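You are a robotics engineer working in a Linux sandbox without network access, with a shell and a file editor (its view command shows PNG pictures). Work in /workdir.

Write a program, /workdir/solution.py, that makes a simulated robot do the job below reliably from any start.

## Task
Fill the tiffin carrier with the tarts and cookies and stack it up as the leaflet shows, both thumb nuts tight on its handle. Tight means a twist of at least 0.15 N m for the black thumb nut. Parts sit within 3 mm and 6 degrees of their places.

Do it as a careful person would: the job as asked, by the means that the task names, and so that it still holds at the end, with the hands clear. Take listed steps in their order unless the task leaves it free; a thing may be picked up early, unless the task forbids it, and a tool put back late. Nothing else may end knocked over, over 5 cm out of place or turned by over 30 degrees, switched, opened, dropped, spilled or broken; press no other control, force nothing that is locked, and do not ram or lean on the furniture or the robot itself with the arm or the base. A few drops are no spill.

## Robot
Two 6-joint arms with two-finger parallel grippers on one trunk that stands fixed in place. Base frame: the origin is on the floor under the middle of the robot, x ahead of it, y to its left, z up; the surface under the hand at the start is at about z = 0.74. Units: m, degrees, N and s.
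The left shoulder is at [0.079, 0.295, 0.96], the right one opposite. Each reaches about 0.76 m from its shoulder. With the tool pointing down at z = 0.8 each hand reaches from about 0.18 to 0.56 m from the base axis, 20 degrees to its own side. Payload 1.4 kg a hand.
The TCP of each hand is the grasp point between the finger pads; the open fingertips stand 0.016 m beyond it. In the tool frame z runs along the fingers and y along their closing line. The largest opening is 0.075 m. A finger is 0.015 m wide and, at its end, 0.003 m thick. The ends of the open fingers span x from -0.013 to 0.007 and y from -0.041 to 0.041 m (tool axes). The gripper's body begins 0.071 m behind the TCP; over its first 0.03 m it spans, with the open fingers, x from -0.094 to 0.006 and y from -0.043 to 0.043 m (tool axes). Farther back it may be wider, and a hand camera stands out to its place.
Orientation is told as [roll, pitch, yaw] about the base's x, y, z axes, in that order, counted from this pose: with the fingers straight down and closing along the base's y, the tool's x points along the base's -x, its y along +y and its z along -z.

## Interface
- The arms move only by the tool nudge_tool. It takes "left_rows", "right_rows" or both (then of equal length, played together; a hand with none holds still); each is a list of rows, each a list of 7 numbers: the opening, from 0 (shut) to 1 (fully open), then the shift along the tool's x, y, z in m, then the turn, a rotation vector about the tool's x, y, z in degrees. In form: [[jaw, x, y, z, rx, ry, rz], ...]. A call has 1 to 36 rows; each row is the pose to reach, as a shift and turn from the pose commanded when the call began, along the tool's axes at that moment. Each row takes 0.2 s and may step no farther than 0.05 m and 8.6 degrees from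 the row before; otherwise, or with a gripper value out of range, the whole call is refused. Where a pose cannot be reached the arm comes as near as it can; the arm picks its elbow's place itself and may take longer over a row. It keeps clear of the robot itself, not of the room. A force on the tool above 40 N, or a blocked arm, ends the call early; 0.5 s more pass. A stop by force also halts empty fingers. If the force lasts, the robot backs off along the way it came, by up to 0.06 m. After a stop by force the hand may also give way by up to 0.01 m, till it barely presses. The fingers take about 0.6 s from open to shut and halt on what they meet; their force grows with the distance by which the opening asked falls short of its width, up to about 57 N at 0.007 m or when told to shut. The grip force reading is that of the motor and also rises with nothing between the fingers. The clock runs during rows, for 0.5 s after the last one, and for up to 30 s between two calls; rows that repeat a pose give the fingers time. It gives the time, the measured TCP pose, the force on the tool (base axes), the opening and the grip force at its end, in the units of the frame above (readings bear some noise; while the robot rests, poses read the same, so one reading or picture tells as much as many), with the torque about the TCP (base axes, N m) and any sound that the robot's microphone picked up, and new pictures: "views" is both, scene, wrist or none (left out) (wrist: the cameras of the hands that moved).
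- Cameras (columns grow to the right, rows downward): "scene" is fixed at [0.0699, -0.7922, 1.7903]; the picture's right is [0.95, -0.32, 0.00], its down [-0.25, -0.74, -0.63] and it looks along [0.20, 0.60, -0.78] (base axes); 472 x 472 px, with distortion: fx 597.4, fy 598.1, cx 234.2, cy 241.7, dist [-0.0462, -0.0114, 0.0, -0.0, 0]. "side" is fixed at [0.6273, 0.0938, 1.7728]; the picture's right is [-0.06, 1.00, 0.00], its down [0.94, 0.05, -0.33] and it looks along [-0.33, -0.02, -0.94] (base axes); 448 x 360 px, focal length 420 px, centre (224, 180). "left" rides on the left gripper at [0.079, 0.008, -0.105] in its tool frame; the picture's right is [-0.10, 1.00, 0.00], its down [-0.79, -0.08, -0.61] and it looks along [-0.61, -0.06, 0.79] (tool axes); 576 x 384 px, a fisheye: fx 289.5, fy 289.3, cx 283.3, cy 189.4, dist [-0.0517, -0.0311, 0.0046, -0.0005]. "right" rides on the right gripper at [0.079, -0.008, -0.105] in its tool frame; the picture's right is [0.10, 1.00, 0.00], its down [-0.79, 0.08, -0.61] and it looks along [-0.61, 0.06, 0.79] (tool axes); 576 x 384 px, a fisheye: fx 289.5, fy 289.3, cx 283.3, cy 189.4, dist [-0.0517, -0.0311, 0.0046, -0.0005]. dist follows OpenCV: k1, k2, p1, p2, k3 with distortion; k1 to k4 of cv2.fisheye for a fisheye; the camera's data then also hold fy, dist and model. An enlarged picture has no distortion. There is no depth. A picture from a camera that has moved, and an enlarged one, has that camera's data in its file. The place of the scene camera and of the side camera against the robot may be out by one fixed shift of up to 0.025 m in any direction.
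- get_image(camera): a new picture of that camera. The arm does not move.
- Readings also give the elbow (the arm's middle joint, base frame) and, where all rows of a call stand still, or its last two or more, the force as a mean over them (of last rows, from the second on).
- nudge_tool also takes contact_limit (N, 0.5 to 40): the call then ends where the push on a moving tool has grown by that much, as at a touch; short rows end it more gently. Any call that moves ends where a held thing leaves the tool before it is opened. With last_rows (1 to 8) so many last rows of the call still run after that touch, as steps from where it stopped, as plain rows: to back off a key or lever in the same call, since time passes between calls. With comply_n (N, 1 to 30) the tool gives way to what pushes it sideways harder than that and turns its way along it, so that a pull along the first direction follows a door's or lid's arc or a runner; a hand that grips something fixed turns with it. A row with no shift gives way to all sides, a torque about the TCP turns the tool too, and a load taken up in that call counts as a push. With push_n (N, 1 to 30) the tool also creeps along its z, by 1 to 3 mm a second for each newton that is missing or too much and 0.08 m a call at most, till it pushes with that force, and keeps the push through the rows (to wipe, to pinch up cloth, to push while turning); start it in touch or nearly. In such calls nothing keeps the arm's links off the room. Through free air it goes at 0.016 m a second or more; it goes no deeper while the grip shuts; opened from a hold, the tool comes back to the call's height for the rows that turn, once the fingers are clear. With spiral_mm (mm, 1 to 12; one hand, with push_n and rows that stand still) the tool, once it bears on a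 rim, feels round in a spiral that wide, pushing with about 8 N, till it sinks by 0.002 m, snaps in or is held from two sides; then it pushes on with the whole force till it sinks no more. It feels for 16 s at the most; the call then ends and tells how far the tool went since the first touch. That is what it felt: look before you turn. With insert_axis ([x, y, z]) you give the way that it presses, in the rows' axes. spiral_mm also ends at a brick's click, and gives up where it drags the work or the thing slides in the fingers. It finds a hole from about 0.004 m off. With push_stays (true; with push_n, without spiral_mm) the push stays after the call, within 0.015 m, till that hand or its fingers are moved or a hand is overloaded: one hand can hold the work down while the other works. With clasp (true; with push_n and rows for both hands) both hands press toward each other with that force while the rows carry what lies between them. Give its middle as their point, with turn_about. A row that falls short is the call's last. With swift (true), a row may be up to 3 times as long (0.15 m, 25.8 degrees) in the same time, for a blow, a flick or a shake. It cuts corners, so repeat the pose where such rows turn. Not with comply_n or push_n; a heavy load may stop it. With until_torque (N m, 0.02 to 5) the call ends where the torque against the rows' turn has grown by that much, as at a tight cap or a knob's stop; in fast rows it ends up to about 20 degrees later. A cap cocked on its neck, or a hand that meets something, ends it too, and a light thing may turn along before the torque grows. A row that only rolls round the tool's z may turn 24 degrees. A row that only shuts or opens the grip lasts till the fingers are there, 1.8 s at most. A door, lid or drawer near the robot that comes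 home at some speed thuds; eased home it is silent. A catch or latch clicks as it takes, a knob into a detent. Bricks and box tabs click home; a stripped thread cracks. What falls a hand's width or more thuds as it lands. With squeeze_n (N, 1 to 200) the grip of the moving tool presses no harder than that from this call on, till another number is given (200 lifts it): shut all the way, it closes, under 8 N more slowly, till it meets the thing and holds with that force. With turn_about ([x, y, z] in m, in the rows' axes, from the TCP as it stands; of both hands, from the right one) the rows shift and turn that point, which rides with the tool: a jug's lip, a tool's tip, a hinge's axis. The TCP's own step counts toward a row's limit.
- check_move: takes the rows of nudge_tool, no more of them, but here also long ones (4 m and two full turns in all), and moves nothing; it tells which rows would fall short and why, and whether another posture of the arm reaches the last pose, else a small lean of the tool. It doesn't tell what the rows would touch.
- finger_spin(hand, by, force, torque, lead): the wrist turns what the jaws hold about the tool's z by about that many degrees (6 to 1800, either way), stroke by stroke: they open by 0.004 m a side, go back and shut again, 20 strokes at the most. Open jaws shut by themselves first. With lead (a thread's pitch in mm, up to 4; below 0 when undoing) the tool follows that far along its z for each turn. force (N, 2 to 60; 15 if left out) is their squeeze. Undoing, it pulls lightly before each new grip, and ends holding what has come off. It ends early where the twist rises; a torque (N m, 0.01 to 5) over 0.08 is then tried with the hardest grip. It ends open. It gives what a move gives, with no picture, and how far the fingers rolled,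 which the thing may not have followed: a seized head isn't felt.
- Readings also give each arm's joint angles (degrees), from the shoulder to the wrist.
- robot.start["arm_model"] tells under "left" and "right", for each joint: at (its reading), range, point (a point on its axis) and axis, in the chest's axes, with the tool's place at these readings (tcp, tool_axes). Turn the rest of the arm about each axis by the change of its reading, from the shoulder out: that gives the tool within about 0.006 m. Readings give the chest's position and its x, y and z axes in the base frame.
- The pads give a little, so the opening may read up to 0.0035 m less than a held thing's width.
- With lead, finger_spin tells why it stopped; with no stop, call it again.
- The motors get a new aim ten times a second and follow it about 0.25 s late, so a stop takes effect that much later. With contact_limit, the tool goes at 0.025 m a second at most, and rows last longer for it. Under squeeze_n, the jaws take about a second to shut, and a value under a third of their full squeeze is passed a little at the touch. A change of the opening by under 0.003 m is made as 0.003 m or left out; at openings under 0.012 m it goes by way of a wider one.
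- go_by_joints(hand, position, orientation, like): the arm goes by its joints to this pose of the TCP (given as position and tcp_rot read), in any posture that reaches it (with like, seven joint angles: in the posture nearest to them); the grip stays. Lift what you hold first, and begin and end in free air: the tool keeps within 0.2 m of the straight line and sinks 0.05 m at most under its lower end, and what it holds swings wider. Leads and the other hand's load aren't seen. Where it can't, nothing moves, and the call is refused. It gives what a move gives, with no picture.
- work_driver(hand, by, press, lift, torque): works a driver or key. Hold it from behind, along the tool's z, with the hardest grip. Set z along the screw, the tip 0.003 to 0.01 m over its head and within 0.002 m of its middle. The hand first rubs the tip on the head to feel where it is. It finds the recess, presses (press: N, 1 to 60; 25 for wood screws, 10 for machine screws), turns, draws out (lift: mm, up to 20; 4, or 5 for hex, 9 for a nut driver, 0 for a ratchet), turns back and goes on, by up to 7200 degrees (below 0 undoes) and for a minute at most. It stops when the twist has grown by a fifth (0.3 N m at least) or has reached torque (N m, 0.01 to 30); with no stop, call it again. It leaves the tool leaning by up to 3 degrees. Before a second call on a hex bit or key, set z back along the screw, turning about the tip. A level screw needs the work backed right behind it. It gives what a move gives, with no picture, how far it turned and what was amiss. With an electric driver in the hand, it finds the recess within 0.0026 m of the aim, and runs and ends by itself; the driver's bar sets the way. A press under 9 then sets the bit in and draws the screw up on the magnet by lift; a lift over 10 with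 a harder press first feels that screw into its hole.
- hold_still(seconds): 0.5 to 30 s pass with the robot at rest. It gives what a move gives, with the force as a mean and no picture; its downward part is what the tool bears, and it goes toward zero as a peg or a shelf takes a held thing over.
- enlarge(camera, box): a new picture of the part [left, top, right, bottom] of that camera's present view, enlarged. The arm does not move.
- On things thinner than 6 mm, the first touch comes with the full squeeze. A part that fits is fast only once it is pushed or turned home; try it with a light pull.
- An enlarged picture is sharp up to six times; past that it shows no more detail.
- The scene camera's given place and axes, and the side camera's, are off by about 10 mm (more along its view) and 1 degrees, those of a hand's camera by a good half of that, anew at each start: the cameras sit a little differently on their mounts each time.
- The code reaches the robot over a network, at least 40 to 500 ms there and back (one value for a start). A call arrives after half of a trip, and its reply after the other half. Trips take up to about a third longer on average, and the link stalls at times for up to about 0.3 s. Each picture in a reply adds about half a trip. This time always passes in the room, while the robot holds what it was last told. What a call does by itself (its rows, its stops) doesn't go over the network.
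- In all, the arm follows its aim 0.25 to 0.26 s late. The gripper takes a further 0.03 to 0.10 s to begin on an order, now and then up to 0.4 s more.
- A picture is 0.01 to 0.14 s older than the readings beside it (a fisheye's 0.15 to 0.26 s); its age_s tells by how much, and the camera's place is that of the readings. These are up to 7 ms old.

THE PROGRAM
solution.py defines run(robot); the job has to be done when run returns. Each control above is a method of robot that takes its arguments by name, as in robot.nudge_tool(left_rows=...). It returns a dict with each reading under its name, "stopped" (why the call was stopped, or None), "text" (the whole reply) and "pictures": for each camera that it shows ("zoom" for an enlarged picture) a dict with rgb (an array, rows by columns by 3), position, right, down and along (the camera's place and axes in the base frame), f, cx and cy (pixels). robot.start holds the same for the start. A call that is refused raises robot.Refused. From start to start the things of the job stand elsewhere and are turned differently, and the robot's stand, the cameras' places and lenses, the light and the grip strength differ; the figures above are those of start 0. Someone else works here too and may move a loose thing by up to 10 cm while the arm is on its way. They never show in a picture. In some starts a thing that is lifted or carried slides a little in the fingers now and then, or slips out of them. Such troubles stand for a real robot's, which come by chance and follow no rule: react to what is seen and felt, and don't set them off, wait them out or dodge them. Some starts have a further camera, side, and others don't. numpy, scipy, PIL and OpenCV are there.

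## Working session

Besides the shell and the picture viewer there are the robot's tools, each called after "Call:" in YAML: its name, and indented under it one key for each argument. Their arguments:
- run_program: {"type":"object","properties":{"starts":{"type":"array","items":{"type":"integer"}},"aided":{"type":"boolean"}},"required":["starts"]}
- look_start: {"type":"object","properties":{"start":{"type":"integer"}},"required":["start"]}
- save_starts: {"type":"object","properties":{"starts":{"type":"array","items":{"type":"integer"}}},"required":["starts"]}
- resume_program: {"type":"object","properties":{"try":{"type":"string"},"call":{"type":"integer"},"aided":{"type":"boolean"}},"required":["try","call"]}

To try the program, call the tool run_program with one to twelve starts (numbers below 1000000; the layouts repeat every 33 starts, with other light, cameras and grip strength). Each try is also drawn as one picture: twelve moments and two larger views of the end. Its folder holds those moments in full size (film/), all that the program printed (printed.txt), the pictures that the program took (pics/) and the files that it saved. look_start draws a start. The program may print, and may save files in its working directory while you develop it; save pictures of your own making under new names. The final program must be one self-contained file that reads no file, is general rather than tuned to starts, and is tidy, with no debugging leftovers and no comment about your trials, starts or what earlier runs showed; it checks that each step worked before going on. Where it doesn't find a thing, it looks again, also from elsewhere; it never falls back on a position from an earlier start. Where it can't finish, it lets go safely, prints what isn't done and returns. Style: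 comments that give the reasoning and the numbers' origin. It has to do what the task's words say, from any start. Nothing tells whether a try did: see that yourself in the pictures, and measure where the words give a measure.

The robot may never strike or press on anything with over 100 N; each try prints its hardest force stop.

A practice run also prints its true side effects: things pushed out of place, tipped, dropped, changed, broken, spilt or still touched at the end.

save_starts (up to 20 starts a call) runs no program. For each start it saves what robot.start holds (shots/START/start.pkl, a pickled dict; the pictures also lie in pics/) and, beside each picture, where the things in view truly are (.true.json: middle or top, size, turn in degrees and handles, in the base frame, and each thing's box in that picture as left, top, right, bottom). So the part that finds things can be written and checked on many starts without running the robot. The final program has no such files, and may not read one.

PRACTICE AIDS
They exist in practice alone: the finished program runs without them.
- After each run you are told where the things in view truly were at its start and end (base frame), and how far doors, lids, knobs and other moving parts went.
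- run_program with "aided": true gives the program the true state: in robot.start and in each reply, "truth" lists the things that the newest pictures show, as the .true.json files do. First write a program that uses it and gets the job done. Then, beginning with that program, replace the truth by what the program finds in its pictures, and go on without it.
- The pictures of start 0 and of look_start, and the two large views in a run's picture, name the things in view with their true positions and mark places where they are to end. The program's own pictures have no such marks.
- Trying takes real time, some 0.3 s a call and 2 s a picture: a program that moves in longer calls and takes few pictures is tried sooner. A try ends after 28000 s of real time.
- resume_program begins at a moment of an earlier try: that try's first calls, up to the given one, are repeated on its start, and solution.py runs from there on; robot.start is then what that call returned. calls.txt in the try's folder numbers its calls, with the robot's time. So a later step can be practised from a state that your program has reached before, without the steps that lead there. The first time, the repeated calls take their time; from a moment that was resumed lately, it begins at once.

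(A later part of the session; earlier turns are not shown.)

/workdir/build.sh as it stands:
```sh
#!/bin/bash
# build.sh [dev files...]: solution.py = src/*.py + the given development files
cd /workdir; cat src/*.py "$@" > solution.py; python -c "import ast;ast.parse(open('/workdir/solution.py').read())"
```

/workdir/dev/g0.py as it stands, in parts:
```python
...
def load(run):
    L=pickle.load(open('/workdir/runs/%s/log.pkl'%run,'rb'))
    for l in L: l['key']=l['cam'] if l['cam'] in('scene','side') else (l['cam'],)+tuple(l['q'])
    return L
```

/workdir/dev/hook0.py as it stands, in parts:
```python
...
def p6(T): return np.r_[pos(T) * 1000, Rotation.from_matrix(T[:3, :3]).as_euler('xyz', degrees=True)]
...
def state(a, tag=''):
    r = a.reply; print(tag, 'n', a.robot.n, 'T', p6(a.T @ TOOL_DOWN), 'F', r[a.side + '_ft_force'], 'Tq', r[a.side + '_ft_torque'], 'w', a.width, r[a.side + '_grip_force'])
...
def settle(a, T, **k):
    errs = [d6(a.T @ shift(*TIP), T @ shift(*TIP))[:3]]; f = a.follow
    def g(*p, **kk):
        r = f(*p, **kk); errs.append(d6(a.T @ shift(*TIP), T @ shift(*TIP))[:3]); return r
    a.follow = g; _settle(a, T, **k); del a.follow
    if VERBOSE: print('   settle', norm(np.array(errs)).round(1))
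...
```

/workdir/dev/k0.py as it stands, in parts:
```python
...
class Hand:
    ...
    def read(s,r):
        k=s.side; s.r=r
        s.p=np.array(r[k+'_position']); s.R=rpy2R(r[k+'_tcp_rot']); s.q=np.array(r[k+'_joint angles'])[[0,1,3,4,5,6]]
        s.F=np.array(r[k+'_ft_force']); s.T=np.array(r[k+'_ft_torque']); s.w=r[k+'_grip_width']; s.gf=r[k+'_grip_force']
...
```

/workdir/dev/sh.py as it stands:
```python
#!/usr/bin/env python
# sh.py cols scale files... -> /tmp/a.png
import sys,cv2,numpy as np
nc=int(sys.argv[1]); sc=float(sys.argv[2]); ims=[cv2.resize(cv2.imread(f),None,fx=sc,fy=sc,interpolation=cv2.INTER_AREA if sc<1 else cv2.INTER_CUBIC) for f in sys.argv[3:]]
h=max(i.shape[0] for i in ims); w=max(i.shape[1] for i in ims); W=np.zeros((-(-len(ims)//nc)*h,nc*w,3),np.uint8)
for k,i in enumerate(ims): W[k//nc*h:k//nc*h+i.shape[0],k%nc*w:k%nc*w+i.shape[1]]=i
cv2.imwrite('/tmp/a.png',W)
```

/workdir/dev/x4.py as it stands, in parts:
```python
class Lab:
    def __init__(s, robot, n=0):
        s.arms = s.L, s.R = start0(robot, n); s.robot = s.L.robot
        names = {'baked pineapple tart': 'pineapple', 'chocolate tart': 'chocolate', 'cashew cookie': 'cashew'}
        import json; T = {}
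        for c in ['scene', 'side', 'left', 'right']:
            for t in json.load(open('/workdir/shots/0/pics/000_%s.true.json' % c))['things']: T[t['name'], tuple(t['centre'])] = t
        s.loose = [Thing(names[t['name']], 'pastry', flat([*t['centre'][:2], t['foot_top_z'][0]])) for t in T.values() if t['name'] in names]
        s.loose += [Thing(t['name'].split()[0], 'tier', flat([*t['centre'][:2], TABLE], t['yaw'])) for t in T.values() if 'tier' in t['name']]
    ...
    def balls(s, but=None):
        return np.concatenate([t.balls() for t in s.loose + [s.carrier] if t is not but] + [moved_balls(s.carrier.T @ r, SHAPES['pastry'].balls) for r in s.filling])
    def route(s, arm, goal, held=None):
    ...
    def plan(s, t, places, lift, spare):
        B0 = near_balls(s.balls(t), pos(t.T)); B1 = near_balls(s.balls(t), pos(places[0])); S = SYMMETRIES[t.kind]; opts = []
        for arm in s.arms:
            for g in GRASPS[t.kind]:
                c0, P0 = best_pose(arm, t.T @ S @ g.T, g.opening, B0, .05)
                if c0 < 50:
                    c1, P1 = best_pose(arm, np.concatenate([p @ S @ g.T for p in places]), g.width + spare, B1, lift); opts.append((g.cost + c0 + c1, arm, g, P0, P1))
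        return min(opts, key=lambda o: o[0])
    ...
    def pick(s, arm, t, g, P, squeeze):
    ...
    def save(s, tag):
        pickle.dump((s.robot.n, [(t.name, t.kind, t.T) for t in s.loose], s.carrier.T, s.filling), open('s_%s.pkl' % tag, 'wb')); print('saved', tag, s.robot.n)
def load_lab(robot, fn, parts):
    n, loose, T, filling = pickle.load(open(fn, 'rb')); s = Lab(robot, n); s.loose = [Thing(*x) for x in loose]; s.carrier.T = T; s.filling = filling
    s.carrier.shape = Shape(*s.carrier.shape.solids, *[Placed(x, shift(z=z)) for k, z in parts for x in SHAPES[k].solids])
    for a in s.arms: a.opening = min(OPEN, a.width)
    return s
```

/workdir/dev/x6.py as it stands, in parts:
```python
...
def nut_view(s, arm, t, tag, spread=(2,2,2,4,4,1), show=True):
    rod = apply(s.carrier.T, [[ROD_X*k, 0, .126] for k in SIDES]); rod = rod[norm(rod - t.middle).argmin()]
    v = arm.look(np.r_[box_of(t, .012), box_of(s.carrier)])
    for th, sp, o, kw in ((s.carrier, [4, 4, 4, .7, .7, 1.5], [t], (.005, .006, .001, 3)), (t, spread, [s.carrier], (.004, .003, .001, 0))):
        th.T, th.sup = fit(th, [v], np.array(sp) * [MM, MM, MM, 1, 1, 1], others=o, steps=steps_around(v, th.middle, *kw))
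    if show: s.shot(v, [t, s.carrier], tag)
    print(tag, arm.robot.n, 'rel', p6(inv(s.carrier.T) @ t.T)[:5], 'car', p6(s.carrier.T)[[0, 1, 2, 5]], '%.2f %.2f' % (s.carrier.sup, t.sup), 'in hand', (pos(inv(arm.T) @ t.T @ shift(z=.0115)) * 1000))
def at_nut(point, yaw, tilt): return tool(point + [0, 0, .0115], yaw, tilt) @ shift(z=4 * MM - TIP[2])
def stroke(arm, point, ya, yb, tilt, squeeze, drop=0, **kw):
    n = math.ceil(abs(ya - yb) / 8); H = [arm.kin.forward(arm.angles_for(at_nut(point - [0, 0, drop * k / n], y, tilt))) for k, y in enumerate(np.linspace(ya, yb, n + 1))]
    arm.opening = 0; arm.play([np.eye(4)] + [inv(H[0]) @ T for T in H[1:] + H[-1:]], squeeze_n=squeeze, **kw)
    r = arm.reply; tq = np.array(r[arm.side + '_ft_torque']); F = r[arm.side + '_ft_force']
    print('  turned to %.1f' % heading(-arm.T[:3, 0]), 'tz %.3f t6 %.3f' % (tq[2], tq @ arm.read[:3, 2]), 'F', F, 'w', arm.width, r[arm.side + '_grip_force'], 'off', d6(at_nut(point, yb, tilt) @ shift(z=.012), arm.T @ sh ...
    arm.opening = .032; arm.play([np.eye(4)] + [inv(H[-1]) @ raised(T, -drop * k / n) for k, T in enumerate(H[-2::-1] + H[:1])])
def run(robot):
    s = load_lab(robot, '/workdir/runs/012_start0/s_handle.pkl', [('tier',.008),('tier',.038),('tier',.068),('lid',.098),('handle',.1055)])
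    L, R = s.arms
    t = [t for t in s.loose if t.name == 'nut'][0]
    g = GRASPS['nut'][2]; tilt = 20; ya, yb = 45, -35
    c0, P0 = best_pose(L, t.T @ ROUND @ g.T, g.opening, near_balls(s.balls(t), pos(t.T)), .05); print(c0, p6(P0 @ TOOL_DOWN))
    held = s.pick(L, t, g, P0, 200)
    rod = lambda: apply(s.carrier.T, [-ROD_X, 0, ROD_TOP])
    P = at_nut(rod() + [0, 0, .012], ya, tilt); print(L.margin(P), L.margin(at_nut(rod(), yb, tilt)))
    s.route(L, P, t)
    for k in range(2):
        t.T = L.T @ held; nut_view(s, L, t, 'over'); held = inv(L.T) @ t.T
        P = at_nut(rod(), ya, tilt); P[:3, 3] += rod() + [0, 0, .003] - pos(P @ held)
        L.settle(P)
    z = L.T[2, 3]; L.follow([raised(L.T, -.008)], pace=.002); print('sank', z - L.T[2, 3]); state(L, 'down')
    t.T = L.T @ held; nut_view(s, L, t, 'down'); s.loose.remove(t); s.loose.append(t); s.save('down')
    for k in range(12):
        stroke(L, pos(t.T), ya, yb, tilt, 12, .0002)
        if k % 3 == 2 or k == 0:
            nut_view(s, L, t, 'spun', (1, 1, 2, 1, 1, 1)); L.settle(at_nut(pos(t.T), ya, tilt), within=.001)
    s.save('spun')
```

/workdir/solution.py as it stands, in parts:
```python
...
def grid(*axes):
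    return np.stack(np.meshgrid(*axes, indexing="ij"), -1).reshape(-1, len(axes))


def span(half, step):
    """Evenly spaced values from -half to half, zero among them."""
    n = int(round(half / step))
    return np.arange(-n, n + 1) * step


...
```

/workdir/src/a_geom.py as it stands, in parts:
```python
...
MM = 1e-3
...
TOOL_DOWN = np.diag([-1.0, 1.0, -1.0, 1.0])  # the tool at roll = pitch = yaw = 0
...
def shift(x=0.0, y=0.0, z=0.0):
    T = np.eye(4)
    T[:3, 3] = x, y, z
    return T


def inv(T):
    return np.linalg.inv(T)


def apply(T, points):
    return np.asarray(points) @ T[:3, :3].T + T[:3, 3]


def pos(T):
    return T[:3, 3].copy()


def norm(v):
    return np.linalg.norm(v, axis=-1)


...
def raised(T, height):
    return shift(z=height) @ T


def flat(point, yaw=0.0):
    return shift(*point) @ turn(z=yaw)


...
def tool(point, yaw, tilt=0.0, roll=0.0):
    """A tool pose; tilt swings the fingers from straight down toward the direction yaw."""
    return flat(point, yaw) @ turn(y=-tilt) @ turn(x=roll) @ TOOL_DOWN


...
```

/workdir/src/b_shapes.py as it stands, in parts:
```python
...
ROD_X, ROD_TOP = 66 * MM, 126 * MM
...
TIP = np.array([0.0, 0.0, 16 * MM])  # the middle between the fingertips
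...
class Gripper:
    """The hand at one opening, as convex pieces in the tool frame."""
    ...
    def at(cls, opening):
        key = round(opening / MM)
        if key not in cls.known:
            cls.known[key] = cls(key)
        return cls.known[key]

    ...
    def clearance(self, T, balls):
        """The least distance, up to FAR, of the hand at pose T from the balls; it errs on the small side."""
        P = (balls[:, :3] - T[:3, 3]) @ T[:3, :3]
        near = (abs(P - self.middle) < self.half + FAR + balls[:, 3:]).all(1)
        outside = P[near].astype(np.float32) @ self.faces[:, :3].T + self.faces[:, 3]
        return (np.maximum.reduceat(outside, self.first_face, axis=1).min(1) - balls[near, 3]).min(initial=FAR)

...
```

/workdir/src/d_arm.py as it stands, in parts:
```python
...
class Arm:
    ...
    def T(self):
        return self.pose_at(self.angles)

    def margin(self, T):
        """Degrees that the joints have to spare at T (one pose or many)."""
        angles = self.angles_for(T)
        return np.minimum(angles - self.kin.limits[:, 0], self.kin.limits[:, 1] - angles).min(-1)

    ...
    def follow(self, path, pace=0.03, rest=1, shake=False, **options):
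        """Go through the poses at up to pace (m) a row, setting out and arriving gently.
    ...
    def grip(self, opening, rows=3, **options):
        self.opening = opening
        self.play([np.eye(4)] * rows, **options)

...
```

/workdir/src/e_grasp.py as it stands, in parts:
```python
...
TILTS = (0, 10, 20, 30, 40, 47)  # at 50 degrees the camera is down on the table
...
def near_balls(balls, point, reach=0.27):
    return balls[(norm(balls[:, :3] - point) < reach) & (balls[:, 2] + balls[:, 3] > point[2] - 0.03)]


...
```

Call:
run_program:
  starts: [0]

```text
start 0: the program ran to its end; ended at 137 s after 506 calls; force stops 0; side effects: none; picture: runs/015_start0/film.png
truly, at the start (base frame, m): tiffin carrier base middle [0.44, 0.05, 0.803], turned -90.0 degrees; green tiffin tier middle [0.304, 0.433, 0.755], turned 18.0 degrees; baked pineapple tart middle [0.394, -0.184, 0.759], turned 106.0 degrees; baked pineapple tart middle [0.228, -0.188, 0.751], turned -98.0 degrees; baked pineapple tart middle [0.243, 0.108, 0.751], turned -37.0 degrees; baked pineapple tart middle [0.553, -0.034, 0.751], turned 155.0 degrees; yellow tiffin tier middle [0.262, 0.234, 0.755], turned -75.0 degrees; chocolate tart middle [0.506, -0.097, 0.754], turned -96.0 degrees; chocolate tart middle [0.554, 0.081, 0.751], turned -48.0 degrees; chocolate tart middle [0.627, -0.234, 0.751], turned 127.0 degrees; chocolate tart middle [0.33, -0.331, 0.751], turned -125.0 degrees; pink tiffin tier middle [0.497, 0.372, 0.755], turned 0.0 degrees; cashew cookie middle [0.253, -0.009, 0.751], turned 142.0 degrees; cashew cookie middle [0.51, -0.17, 0.751], turned 29.0 degrees; cashew cookie middle [0.276, -0.278, 0.751], turned 82.0 degrees; cashew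 cookie middle [0.27, -0.337, 0.751], turned -170.0 degrees
truly, at the end (base frame, m): tiffin carrier base middle [0.44, 0.05, 0.803], turned -90.0 degrees; green tiffin tier middle [0.304, 0.433, 0.755], turned 18.0 degrees; baked pineapple tart middle [0.394, -0.184, 0.759], turned 106.0 degrees; baked pineapple tart middle [0.228, -0.188, 0.751], turned -98.0 degrees; baked pineapple tart middle [0.243, 0.108, 0.751], turned -37.0 degrees; baked pineapple tart middle [0.553, -0.034, 0.751], turned 155.0 degrees; yellow tiffin tier middle [0.262, 0.234, 0.755], turned -75.0 degrees; chocolate tart middle [0.506, -0.097, 0.754], turned -96.0 degrees; chocolate tart middle [0.554, 0.081, 0.751], turned -48.0 degrees; chocolate tart middle [0.627, -0.234, 0.751], turned 127.0 degrees; chocolate tart middle [0.33, -0.331, 0.751], turned -125.0 degrees; pink tiffin tier middle [0.497, 0.372, 0.755], turned 0.0 degrees; cashew cookie middle [0.253, -0.009, 0.751], turned 142.0 degrees; cashew cookie middle [0.51, -0.17, 0.751], turned 29.0 degrees; cashew cookie middle [0.276, -0.278, 0.751], turned 82.0 degrees; cashew cookie middle [0.27, -0.337, 0.751], turned -170.0 degrees
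dict_keys(['stopped', 'text', 'left hand would fall short', 'pictures'])
left hand would fall short: row 1 (row 1: the arm would meet the other arm; short by 0.049 m and 4.0 degrees; no clear posture reaches the last pose from here)
every row is in reach
```

```bash
cd /workdir; python - <<'E'
import pickle,re
o=pickle.load(open('runs/015_start0/body.pkl','rb'))
last=None
for y,z,yaw,tilt,a,b,why in o:
    if (y,z)!=last: print('\n',y,z,end=': '); last=(y,z)
    w='-' if not why else 'B' if 'body' in why else 'O' if 'other' in why else 'S'
    print('(%d,%d) %.3f%s'%(yaw,tilt,b,w),end='  ')
E
python dev/sh.py 2 1.3 start0/pics/000_side.png runs/014_start0/film/00_0s.png runs/014_start0/o_172_over.jpg  start0/pics/000_left.png
```

```text
 0.0 0.76: (0,0) 0.385O  (0,20) 0.420O  (0,40) 0.420O  (-90,0) 0.420O  (-90,30) 0.300O  (-170,0) 0.420O  
 0.0 0.79: (0,0) 0.385O  (0,20) 0.420O  (0,40) 0.420O  (-90,0) 0.420O  (-90,30) 0.345O  (-170,0) 0.420O  
 0.0 0.83: (0,0) 0.395O  (0,20) 0.420O  (0,40) 0.420O  (-90,0) 0.420O  (-90,30) 0.395O  (-170,0) 0.420O  
 0.0 0.88: (0,0) 0.415O  (0,20) 0.420O  (0,40) 0.420O  (-90,0) 0.420O  (-90,30) 0.420O  (-170,0) 0.420O  
 0.15 0.76: (0,0) 0.170B  (0,20) 0.305B  (0,40) 0.325B  (-90,0) 0.230B  (-90,30) 0.230B  
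 0.15 0.79: (0,0) 0.175B  (0,20) 0.195B  (0,40) 0.325B  (-90,0) 0.230B  (-90,30) 0.230B  
 0.15 0.83: (0,0) 0.170B  (0,20) 0.180B  (0,40) 0.310B  (-90,0) 0.215B  (-90,30) 0.220B  
 0.15 0.88: (0,0) 0.105-  (0,20) 0.105-  (0,40) 0.105-  (-90,0) 0.105-  (-90,30) 0.125B  
 0.3 0.76: (0,0) 0.210B  (0,20) 0.305B  (0,40) 0.325B  (90,0) 0.230B  (90,30) 0.230B  
 0.3 0.79: (0,0) 0.215B  (0,20) 0.240B  (0,40) 0.325B  (90,0) 0.230B  (90,30) 0.230B  
 0.3 0.83: (0,0) 0.230B  (0,20) 0.250B  (0,40) 0.315B  (90,0) 0.215B  (90,30) 0.220B  
 0.3 0.88: (0,0) 0.220B  (0,20) 0.265B  (0,40) 0.275B  (90,0) 0.190B  (90,30) 0.190B  
 0.42 0.76: (0,0) 0.170B  (0,20) 0.305B  (0,40) 0.325B  (90,0) 0.230B  (90,30) 0.230B  
 0.42 0.79: (0,0) 0.175B  (0,20) 0.195B  (0,40) 0.325B  (90,0) 0.230B  (90,30) 0.230B  
 0.42 0.83: (0,0) 0.170B  (0,20) 0.185B  (0,40) 0.325B  (90,0) 0.215B  (90,30) 0.220B  
 0.42 0.88: (0,0) 0.110B  (0,20) 0.135B  (0,40) 0.190B  (90,0) 0.130B  (90,30) 0.140B  [ WARN:0@0.017] global loadsave.cpp:275 findDecoder imread_('runs/014_start0/film/00_0s.png'): can't open/read file: check file path/integrity
Traceback (most recent call last):
  File "/workdir/dev/sh.py", line 4, in <module>
    nc=int(sys.argv[1]); sc=float(sys.argv[2]); ims=[cv2.resize(cv2.imread(f),None,fx=sc,fy=sc,interpolation=cv2.INTER_AREA if sc<1 else cv2.INTER_CUBIC) for f in sys.argv[3:]]
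                                                     ~~~~~~~~~~^^^^^^^^^^^^^^^^^^^^^^^^^^^^^^^^^^^^^^^^^^^^^^^^^^^^^^^^^^^^^^^^^^^^^^^^^^^^^^^^^^^^^^^^^^
cv2.error: OpenCV(4.12.0) /io/opencv/modules/imgproc/src/resize.cpp:4208: error: (-215:Assertion failed) !ssize.empty() in function 'resize'
```

View /tmp/a.png

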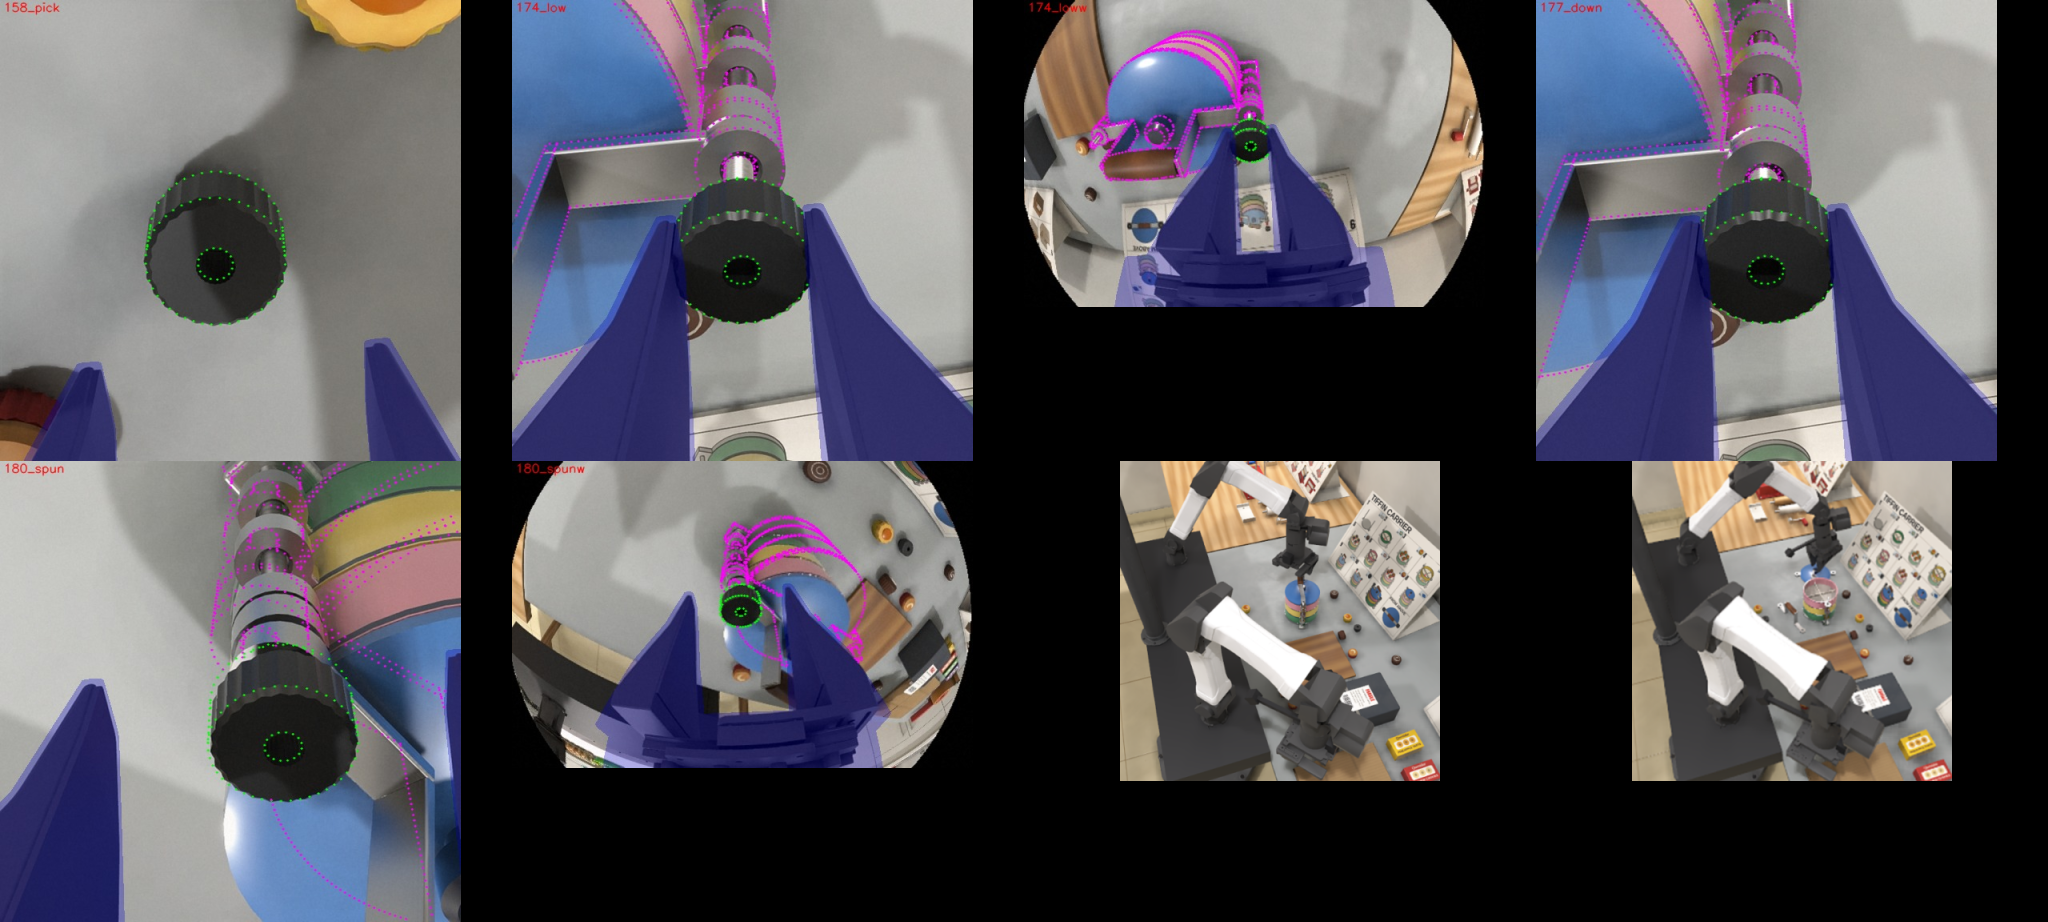

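```bash
cd /workdir
python - <<'E'
import re
s=open('/workdir/dev/x4.py').read()
s=s.replace("class Lab:","""BODY = np.r_[np.c_[grid([.155], span(.55, .012), np.arange(.75, .845, .015)), np.full(7 * 93, .01)], np.c_[grid(np.arange(.03, .15, .02), span(.56, .02), [.835]), np.full(6 * 57, .015)]]
class Lab:""").replace("return np.concatenate([t.balls() for t in s.loose","return np.concatenate([BODY] + [t.balls() for t in s.loose")
open('/workdir/dev/x4.py','w').write(s)
s=open('/workdir/dev/x6.py').read()
s=s.replace("c0, P0 = best_pose","c0, P0 = best_pose")
open('/workdir/dev/x6.py','w').write(s)
E
./build.sh dev/hook0.py dev/x4.py dev/x6.py; python -c "
exec(open('solution.py').read()); print(BODY.shape)"
```

```text
(993, 4)
```

Call:
resume_program:
  try: "012_start0"
  call: 155

```text
start 0: the program ran to its end; ended at 595 s after 63 calls; force stops 0; side effects: none; picture: runs/016_start0/film.png
truly, at the start (base frame, m): tiffin carrier base middle [0.44, 0.05, 0.803], turned -90.0 degrees; green tiffin tier middle [0.304, 0.433, 0.755], turned 18.0 degrees; baked pineapple tart middle [0.394, -0.184, 0.759], turned 106.0 degrees; baked pineapple tart middle [0.228, -0.188, 0.751], turned -98.0 degrees; baked pineapple tart middle [0.243, 0.108, 0.751], turned -37.0 degrees; baked pineapple tart middle [0.553, -0.034, 0.751], turned 155.0 degrees; yellow tiffin tier middle [0.262, 0.234, 0.755], turned -75.0 degrees; chocolate tart middle [0.506, -0.097, 0.754], turned -96.0 degrees; chocolate tart middle [0.554, 0.081, 0.751], turned -48.0 degrees; chocolate tart middle [0.627, -0.234, 0.751], turned 127.0 degrees; chocolate tart middle [0.33, -0.331, 0.751], turned -125.0 degrees; pink tiffin tier middle [0.497, 0.372, 0.755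], turned 0.0 degrees; cashew cookie middle [0.253, -0.009, 0.751], turned 142.0 degrees; cashew cookie middle [0.51, -0.17, 0.751], turned 29.0 degrees; cashew cookie middle [0.276, -0.278, 0.751], turned 82.0 degrees; cashew cookie middle [0.27, -0.337, 0.751], turned -170.0 degrees
truly, at the end (base frame, m): tiffin carrier base middle [0.44, 0.051, 0.803], turned -89.0 degrees; green tiffin tier middle [0.441, 0.051, 0.763], turned -89.0 degrees; baked pineapple tart middle [0.243, 0.108, 0.751], turned -37.0 degrees; baked pineapple tart middle [0.553, -0.034, 0.751], turned 155.0 degrees; yellow tiffin tier middle [0.44, 0.051, 0.793], turned -89.0 degrees; chocolate tart middle [0.506, -0.097, 0.754], turned -96.0 degrees; chocolate tart middle [0.554, 0.081, 0.751], turned -48.0 degrees; chocolate tart middle [0.627, -0.234, 0.751], turned 127.0 degrees; chocolate tart middle [0.33, -0.331, 0.751], turned -125.0 degrees; pink tiffin tier middle [0.44, 0.051, 0.823], turned -89.0 degrees; cashew cookie middle [0.51, -0.17, 0.751], turned 29.0 degrees; cashew cookie middle [0.276, -0.278, 0.751], turned 82.0 degrees; cashew cookie middle [0.27, -0.337, 0.751], turned -170.0 degrees; blue tiffin lid middle [0.44, 0.051, 0.852], turned 92.0 degrees; tiffin handle middle [0.44, 0.051, 0.875], turned -88.0 degrees; black thumb nut middle [0.566, -0.083, 0.749], turned 13.0 degrees
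20.46 -74.82] F [-0.9, -0.1, 1.2] Tq [0.04, -0.01, 0.01] w 0.0227 57.1
lifted n 162 T [250.61  56.91 804.92  -0.48 -20.15 -74.91] F [-0.8, -0.2, -1.6] Tq [-0.01, 0.04, -0.01] w 0.0227 57.1
21.03205708613568 41.5298014214701
over 164 rel [-63.71   4.03 140.65  -0.79   0.33] car [441.2   53.21 741.52 -90.16] 0.68 0.81 in hand [ 1.45  0.96 12.75]
over 169 rel [-66.62   0.39 129.95  -1.07   0.01] car [440.85  52.85 741.66 -90.19] 0.69 0.80 in hand [ 0.9   1.25 12.55]
sank 0.005468715619308173
down n 174 T [437.91 114.93 887.74  -0.46 -20.    45.31] F [0.8, 0.7, 1.4] Tq [-0.01, 0.02, 0.02] w 0.0227 56.8
down 175 rel [-65.65   0.53 121.98  -1.51   0.07] car [440.72  52.74 741.74 -90.28] 0.70 0.85 in hand [ 1.08  1.16 12.83]
saved down 175
  turned to -34.6 tz 0.040 t6 -0.019 F [0.0, -1.1, -1.3] w 0.0232 14.1 off [ 1.25 -2.83 -3.98]
spun 178 rel [-65.86  -0.01 117.73  -1.59   0.06] car [440.41  52.06 741.55 -90.37] 0.70 0.83 in hand [ 2.61  0.73 15.97]
  turned to -34.5 tz 0.090 t6 -0.093 F [2.5, -1.9, 1.0] w 0.0228 13.3 off [ 0.7  -1.74  0.51]
  turned to -34.5 tz 0.080 t6 -0.080 F [2.2, -1.6, 1.5] w 0.023 13.9 off [ 1.09 -2.16  2.3 ]
spun 186 rel [-65.81   0.35 117.23  -1.55   0.12] car [440.26  52.7  741.71 -89.89] 0.71 0.86 in hand [ 2.02  0.74 14.7 ]
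  turned to -34.9 tz 0.090 t6 -0.058 F [-4.4, 1.0, -0.3] w 0.0232 14.4 off [ 0.2  -1.09  0.64]
  turned to -34.7 tz 0.040 t6 -0.054 F [-0.4, -1.0, 1.1] w 0.0227 13.3 off [ 0.9  -3.05  1.77]
  turned to -34.8 tz 0.070 t6 -0.082 F [0.3, -0.6, 0.1] w 0.023 14.8 off [ 0.12 -2.    1.4 ]
spun 197 rel [-66.16   0.6  116.05  -1.45   0.17] car [440.32  52.65 741.52 -89.53] 0.71 0.81 in hand [ 1.3   0.69 14.76]
  turned to -34.8 tz 0.060 t6 -0.075 F [-0.6, -0.8, -0.1] w 0.0231 13.9 off [ 0.44 -1.52  0.01]
  turned to -34.7 tz 0.050 t6 -0.054 F [0.7, -0.1, -0.4] w 0.0227 15.8 off [ 1.48 -1.96 -0.37]
  turned to -34.6 tz -0.010 t6 0.002 F [6.7, -2.2, 0.4] w 0.0231 15.0 off [ 0.58 -2.48  1.92]
spun 206 rel [-65.94   0.68 115.59  -1.42   0.15] car [440.25  53.05 741.44 -89.34] 0.71 0.85 in hand [ 2.   -0.69 13.14]
  turned to -34.7 tz 0.050 t6 -0.025 F [0.3, -0.7, -0.2] w 0.0231 13.9 off [ 0.22 -1.63 -0.64]
  turned to -34.5 tz 0.040 t6 -0.046 F [1.1, -2.0, 1.3] w 0.0227 13.9 off [ 1.4  -2.29  2.53]
  turned to -34.3 tz 0.080 t6 -0.084 F [1.3, -1.2, 1.3] w 0.0232 9.0 off [ 1.1  -2.24  2.57]
spun 216 rel [-66.26   0.92 114.66  -1.35   0.25] car [440.12  53.2  741.35 -88.96] 0.71 0.84 in hand [ 1.43 -0.1  14.94]
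saved spun 218
```

```bash
cd /workdir && python - <<'E'
s=open('dev/x6.py').read()
open('dev/x6a.py','w').write(s[:s.index('def run(')])
E
cat > dev/x8.py <<'E'
def run(robot):
    s = load_lab(robot, '/workdir/runs/016_start0/s_spun.pkl', [('tier',.008),('tier',.038),('tier',.068),('lid',.098),('handle',.1055)])
    L, R = s.arms; t = s.loose[-1]; tilt = 20; ya, yb = 45, -35
    for k in range(20):
        stroke(L, pos(t.T), ya, yb, tilt, 12, .0002)
        if k % 3 == 2 or k > 14:
            nut_view(s, L, t, 'spun', (1, 1, 2, 1, 1, 1)); L.settle(at_nut(pos(t.T), ya, tilt), within=.001); s.save('k%d' % k)
E
sed -i "s/print('saved', tag, s.robot.n)/None/" dev/x4.py; sed -i "s/; None$//" dev/x4.py
./build.sh dev/hook0.py dev/x4.py dev/x6a.py dev/x8.py
```

```text
(no output)
```

Call:
resume_program:
  try: "016_start0"
  call: 218

```text
start 0: the program ran to its end; ended at 828 s after 79 calls; force stops 0; side effects: tiffin handle is still touched; picture: runs/017_start0/film.png
truly, at the start (base frame, m): tiffin carrier base middle [0.44, 0.05, 0.803], turned -90.0 degrees; green tiffin tier middle [0.304, 0.433, 0.755], turned 18.0 degrees; baked pineapple tart middle [0.394, -0.184, 0.759], turned 106.0 degrees; baked pineapple tart middle [0.228, -0.188, 0.751], turned -98.0 degrees; baked pineapple tart middle [0.243, 0.108, 0.751], turned -37.0 degrees; baked pineapple tart middle [0.553, -0.034, 0.751], turned 155.0 degrees; yellow tiffin tier middle [0.262, 0.234, 0.755], turned -75.0 degrees; chocolate tart middle [0.506, -0.097, 0.754], turned -96.0 degrees; chocolate tart middle [0.554, 0.081, 0.751], turned -48.0 degrees; chocolate tart middle [0.627, -0.234, 0.751], turned 127.0 degrees; chocolate tart middle [0.33, -0.331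, 0.751], turned -125.0 degrees; pink tiffin tier middle [0.497, 0.372, 0.755], turned 0.0 degrees; cashew cookie middle [0.253, -0.009, 0.751], turned 142.0 degrees; cashew cookie middle [0.51, -0.17, 0.751], turned 29.0 degrees; cashew cookie middle [0.276, -0.278, 0.751], turned 82.0 degrees; cashew cookie middle [0.27, -0.337, 0.751], turned -170.0 degrees
truly, at the end (base frame, m): tiffin carrier base middle [0.44, 0.052, 0.803], turned -88.0 degrees; green tiffin tier middle [0.44, 0.051, 0.763], turned -88.0 degrees; baked pineapple tart middle [0.243, 0.108, 0.751], turned -37.0 degrees; baked pineapple tart middle [0.553, -0.034, 0.751], turned 155.0 degrees; yellow tiffin tier middle [0.44, 0.052, 0.793], turned -88.0 degrees; chocolate tart middle [0.506, -0.097, 0.754], turned -96.0 degrees; chocolate tart middle [0.554, 0.081, 0.751], turned -48.0 degrees; chocolate tart middle [0.627, -0.234, 0.751], turned 127.0 degrees; chocolate tart middle [0.33, -0.331, 0.751], turned -125.0 degrees; pink tiffin tier middle [0.44, 0.052, 0.823], turned -88.0 degrees; cashew cookie middle [0.51, -0.17, 0.751], turned 29.0 degrees; cashew cookie middle [0.276, -0.278, 0.751], turned 82.0 degrees; cashew cookie middle [0.27, -0.337, 0.751], turned -170.0 degrees; blue tiffin lid middle [0.439, 0.052, 0.854], turned 92.0 degrees; tiffin handle middle [0.439, 0.053, 0.878], turned -88.0 degrees; black thumb nut middle [0.566, -0.083, 0.749], turned 13.0 degrees
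d to -34.9 tz 0.070 t6 -0.092 F [-5.1, 1.7, 0.0] w 0.0232 14.4 off [ 1.75 -3.51  1.2 ]
spun 235 rel [-66.16   0.61 113.38  -1.38   0.26] car [440.16  53.29 741.48 -88.96] 0.72 0.82 in hand [ 1.29  0.07 13.62]
  turned to -34.7 tz 0.060 t6 -0.068 F [-3.0, 1.4, -0.7] w 0.023 13.7 off [ 0.13 -1.81 -1.75]
  turned to -34.7 tz 0.050 t6 -0.075 F [1.0, -1.3, 0.9] w 0.023 14.2 off [ 1.06 -2.   -0.1 ]
  turned to -34.4 tz 0.020 t6 -0.024 F [-0.1, -0.5, 0.5] w 0.0232 14.6 off [ 0.96 -2.32  0.28]
spun 243 rel [-65.9    0.59 113.04  -1.32   0.24] car [440.37  53.59 741.66 -88.84] 0.71 0.85 in hand [-0.38  0.59 11.24]
  turned to -34.9 tz 0.000 t6 -0.000 F [0.3, -1.4, 0.8] w 0.0228 13.3 off [ 0.99 -2.11 -1.12]
  turned to -34.7 tz 0.050 t6 -0.066 F [0.3, -0.9, 0.7] w 0.023 14.4 off [ 1.63 -2.18  0.51]
  turned to -34.6 tz 0.050 t6 -0.051 F [1.6, -1.0, 0.4] w 0.0232 13.9 off [ 1.93 -2.3  -0.78]
spun 251 rel [-66.05   0.71 112.17  -1.26   0.3 ] car [440.26  53.61 741.59 -88.75] 0.72 0.81 in hand [ 1.57  0.47 13.59]
  turned to -34.9 tz 0.050 t6 -0.061 F [2.6, -1.7, 0.7] w 0.0227 14.2 off [ 0.91 -1.9   1.07]
  turned to -34.7 tz 0.060 t6 -0.063 F [1.8, -0.9, -0.3] w 0.023 14.6 off [ 0.93 -2.18  1.47]
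  turned to -34.7 tz 0.040 t6 -0.047 F [-0.3, -0.1, -0.3] w 0.0234 7.5 off [ 1.15 -2.17  1.12]
spun 261 rel [-65.82   0.56 111.55  -1.19   0.21] car [440.56  53.62 741.7  -88.68] 0.72 0.82 in hand [ 2.1   1.01 14.97]
  turned to -34.1 tz 0.160 t6 -0.166 F [-1.4, 0.1, 0.5] w 0.0228 15.5 off [ 0.99 -1.7  -0.17]
spun 268 rel [-65.54   0.89 111.01  -1.38  -0.24] car [440.07  52.95 742.23 -88.67] 0.70 0.82 in hand [ 2.57  0.79 14.29]
  turned to -34.3 tz 0.070 t6 -0.073 F [-3.7, 2.1, -0.2] w 0.0234 9.8 off [-0.7  -2.17 -0.79]
spun 273 rel [-65.33   1.91 110.44  -1.36  -0.5 ] car [440.45  52.86 743.59 -87.73] 0.66 0.83 in hand [-0.31 -0.5  12.65]
  turned to -34.7 tz 0.030 t6 -0.028 F [0.3, -0.2, -0.1] w 0.0231 8.5 off [ 3.59 -3.92  0.11]
spun 279 rel [-65.53   2.33 109.99  -1.37  -0.54] car [440.16  52.73 743.42 -87.62] 0.65 0.86 in hand [ 0.01  0.46 13.28]
  turned to -34.8 tz 0.090 t6 -0.066 F [-3.4, 1.2, -0.1] w 0.023 8.8 off [-0.33 -3.22 -0.8 ]
spun 286 rel [-65.28   1.8  110.03  -1.23  -0.48] car [440.71  53.41 743.59 -87.72] 0.65 0.86 in hand [-3.81 -3.24 14.98]
  turned to -34.5 tz 0.050 t6 -0.042 F [3.4, -1.1, -0.4] w 0.0231 9.5 off [ 3.15 -5.64  0.67]
spun 293 rel [-65.93   2.45 109.19  -1.19  -0.59] car [440.63  52.57 743.97 -87.41] 0.64 0.83 in hand [-2.43 -2.83 15.26]
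```

```bash
cd /workdir; head -16 runs/017_start0/printed.txt | cut -c1-170
```

```text
  turned to -34.8 tz 0.080 t6 -0.084 F [-6.0, 1.4, 0.2] w 0.023 15.0 off [ 0.07 -3.19  0.38]
  turned to -34.9 tz 0.020 t6 -0.026 F [0.1, 0.3, 0.7] w 0.0227 14.2 off [ 0.7  -2.19  2.82]
  turned to -34.4 tz 0.030 t6 -0.045 F [1.1, -0.7, 0.7] w 0.0232 14.7 off [ 1.44 -2.66  1.26]
spun 225 rel [-66.21   0.57 114.09  -1.39   0.19] car [440.27  52.97 741.47 -89.19] 0.72 0.77 in hand [ 1.72  1.57 14.16]
  turned to -34.8 tz 0.020 t6 -0.012 F [1.2, -0.7, 0.4] w 0.023 13.5 off [ 0.52 -1.6   0.75]
  turned to -34.5 tz 0.040 t6 -0.045 F [1.0, -1.0, 2.1] w 0.0228 14.4 off [ 1.37 -2.55  2.08]
  turned to -34.9 tz 0.070 t6 -0.092 F [-5.1, 1.7, 0.0] w 0.0232 14.4 off [ 1.75 -3.51  1.2 ]
spun 235 rel [-66.16   0.61 113.38  -1.38   0.26] car [440.16  53.29 741.48 -88.96] 0.72 0.82 in hand [ 1.29  0.07 13.62]
  turned to -34.7 tz 0.060 t6 -0.068 F [-3.0, 1.4, -0.7] w 0.023 13.7 off [ 0.13 -1.81 -1.75]
  turned to -34.7 tz 0.050 t6 -0.075 F [1.0, -1.3, 0.9] w 0.023 14.2 off [ 1.06 -2.   -0.1 ]
  turned to -34.4 tz 0.020 t6 -0.024 F [-0.1, -0.5, 0.5] w 0.0232 14.6 off [ 0.96 -2.32  0.28]
spun 243 rel [-65.9    0.59 113.04  -1.32   0.24] car [440.37  53.59 741.66 -88.84] 0.71 0.85 in hand [-0.38  0.59 11.24]
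  turned to -34.9 tz 0.000 t6 -0.000 F [0.3, -1.4, 0.8] w 0.0228 13.3 off [ 0.99 -2.11 -1.12]
  turned to -34.7 tz 0.050 t6 -0.066 F [0.3, -0.9, 0.7] w 0.023 14.4 off [ 1.63 -2.18  0.51]
  turned to -34.6 tz 0.050 t6 -0.051 F [1.6, -1.0, 0.4] w 0.0232 13.9 off [ 1.93 -2.3  -0.78]
spun 251 rel [-66.05   0.71 112.17  -1.26   0.3 ] car [440.26  53.61 741.59 -88.75] 0.72 0.81 in hand [ 1.57  0.47 13.59]
```

```bash
cd /workdir/runs/017_start0; ls pics | tail -24 | tr '\n' ' '; python ../../dev/sh.py 3 1.0 $(ls pics/*zoom.png | tail -6)
```

```text
273_zoom.json 273_zoom.png 284_zoom.json 284_zoom.png 293_zoom.json 293_zoom.png 301_zoom.json 301_zoom.png 312_zoom.json 312_zoom.png 320_zoom.json 320_zoom.png 325_zoom.json 325_zoom.png 331_zoom.json 331_zoom.png 339_zoom.json 339_zoom.png 346_zoom.json 346_zoom.png 
```

View /tmp/a.png

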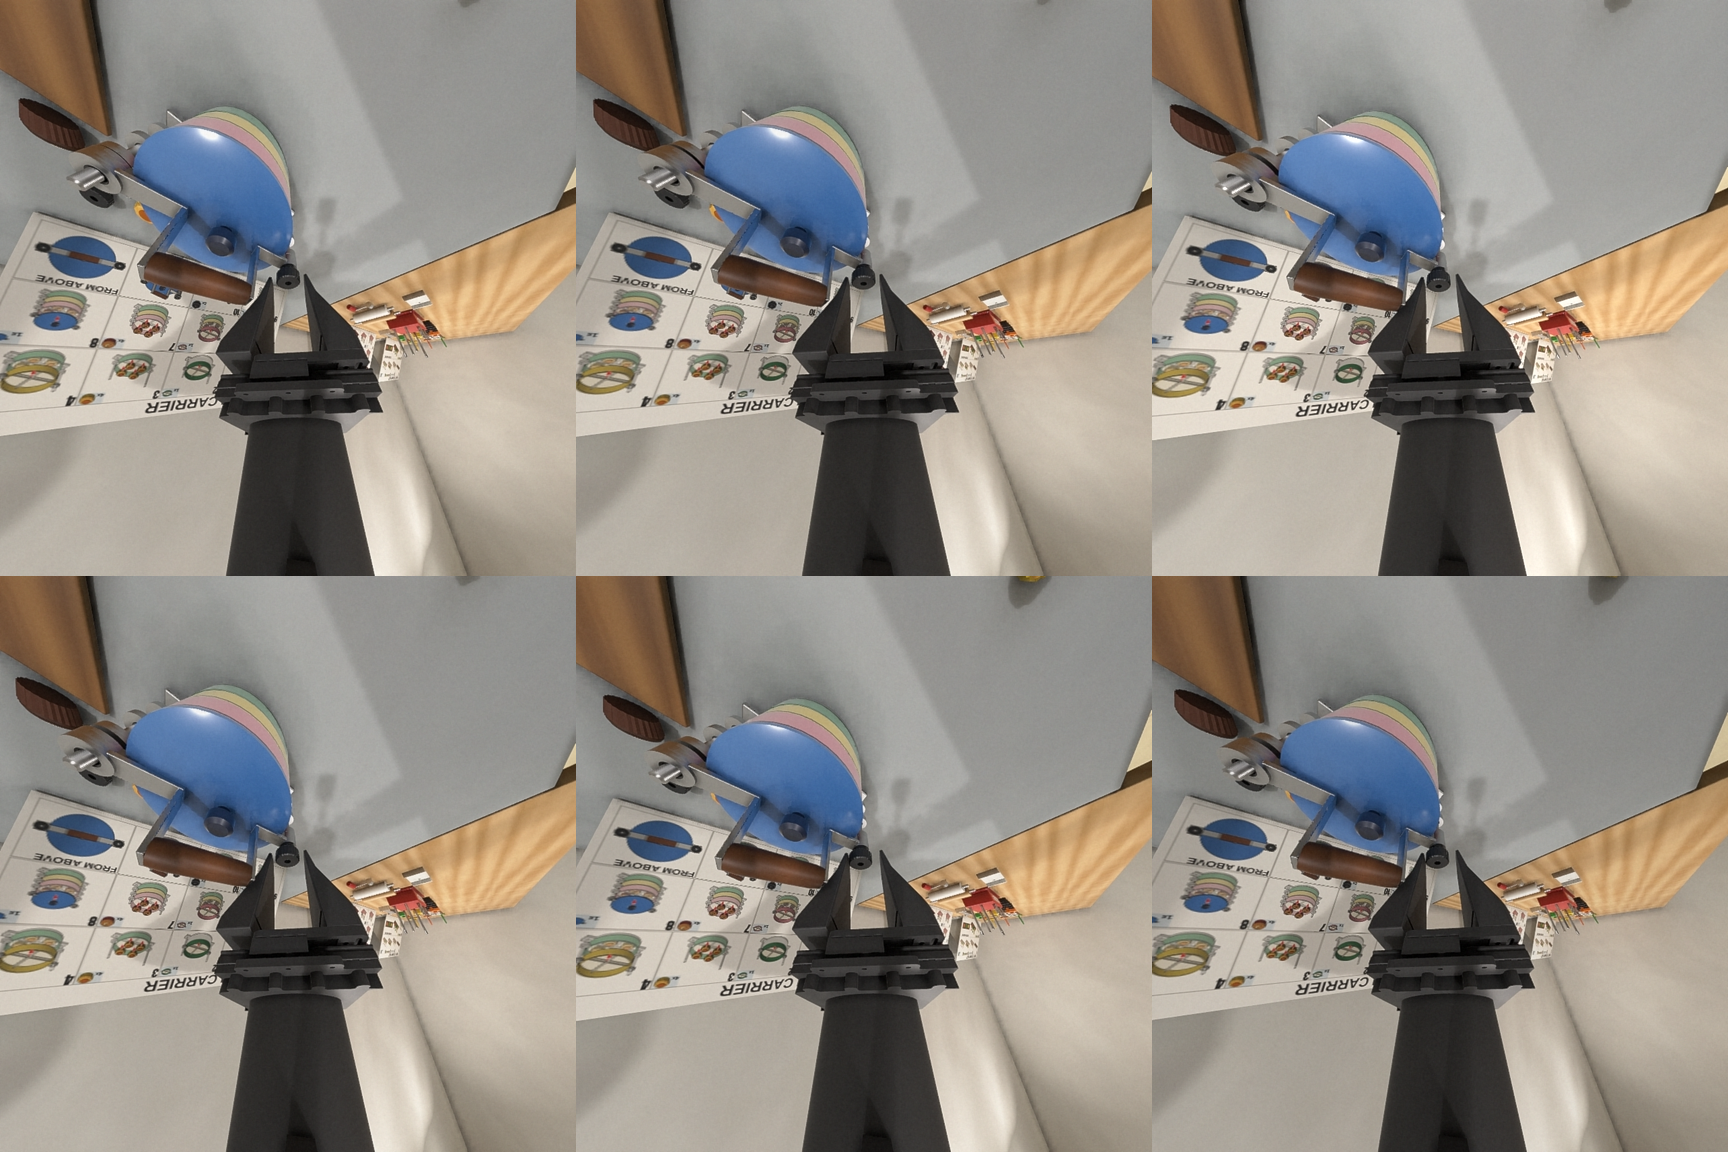

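```bash
cd /workdir
cat > dev/x8.py <<'E'
def at_nut(point, yaw, tilt): return tool(point + [0, 0, .0115], yaw, tilt) @ shift(z=6.5 * MM - TIP[2])
def turning(s, arm, seat, balls):
    best = (0,)
    hand = Gripper.at(.031); yaws = np.arange(-180, 180, 5); B = near_balls(balls, seat); B = B[norm(B[:, :2] - seat[:2]) > .013]
    for tilt in TILTS:
        P = np.array([at_nut(seat, y, tilt) for y in yaws]); ok = np.minimum(arm.margin(P), arm.margin(raised(P, .025))) > 4
        ok = [o and hand.clearance(T, B) > .004 for o, T in zip(ok, P)]; run = 0
        for y, o in zip(yaws, ok):
            run = run + 1 if o else 0
            if min(run, 25) - tilt / 10 > best[0]: best = (min(run, 25) - tilt / 10, tilt, y, y - 5 * (min(run, 25) - 1))
    return best
def run(robot):
    s = load_lab(robot, '/workdir/runs/017_start0/s_k11.pkl', [('tier',.008),('tier',.038),('tier',.068),('lid',.098),('handle',.1055)])
    L, R = s.arms; a = s.loose[-1]; b = [t for t in s.loose if t.name == 'nut'][0]
    L.follow([raised(L.T, .03)], pace=.01)
    rod = lambda z: apply(s.carrier.T, [ROD_X, 0, z])
    for arm in s.arms: print(arm.side, turning(s, arm, rod(.111), s.balls()), turning(s, arm, pos(a.T), s.balls(a)))
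    c, arm, g, P0, P1 = s.plan(b, [flat(rod(.118))], .02, .008); print(arm.side, c, p6(P1 @ TOOL_DOWN))
    held = s.pick(arm, b, g, P0, 200)
    s.route(arm, raised(P1, .02), b)
    for k in range(2):
        b.T = arm.T @ held; nut_view(s, arm, b, 'over'); held = inv(arm.T) @ b.T
        P = P1.copy(); P[:3, 3] += rod(.129) - pos(P @ held); arm.settle(P)
    z = arm.T[2, 3]; arm.follow([raised(arm.T, -.014)], pace=.003); print('sank', z - arm.T[2, 3]); state(arm, 'down')
    b.T = arm.T @ held; nut_view(s, arm, b, 'down'); arm.grip(.032); nut_view(s, arm, b, 'open')
    _, tilt, ya, yb = turning(s, arm, rod(.111), s.balls(b))
    arm.follow([raised(arm.T, .02), raised(at_nut(pos(b.T), ya, tilt), .02), at_nut(pos(b.T), ya, tilt)], pace=.01, shake=True)
    s.loose.remove(b); s.loose.append(b)
    for k in range(40):
        if k % 4 == 0:
            nut_view(s, arm, b, 'spun', (1, 1, 2, 1, 1, 1)); arm.settle(at_nut(pos(b.T), ya, tilt), within=.001); s.save('k%d' % k)
            if (inv(s.carrier.T) @ b.T)[2, 3] < .1122: break
        stroke(arm, pos(b.T), ya, yb, tilt, 12, .0002)
    print(k, tilt, ya, yb, arm.robot.n)
E
python -c "
import pickle;print(pickle.load(open('runs/017_start0/s_k11.pkl','rb'))[0])"
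./build.sh dev/hook0.py dev/x4.py dev/x6a.py dev/x8.py
```

```text
254
```

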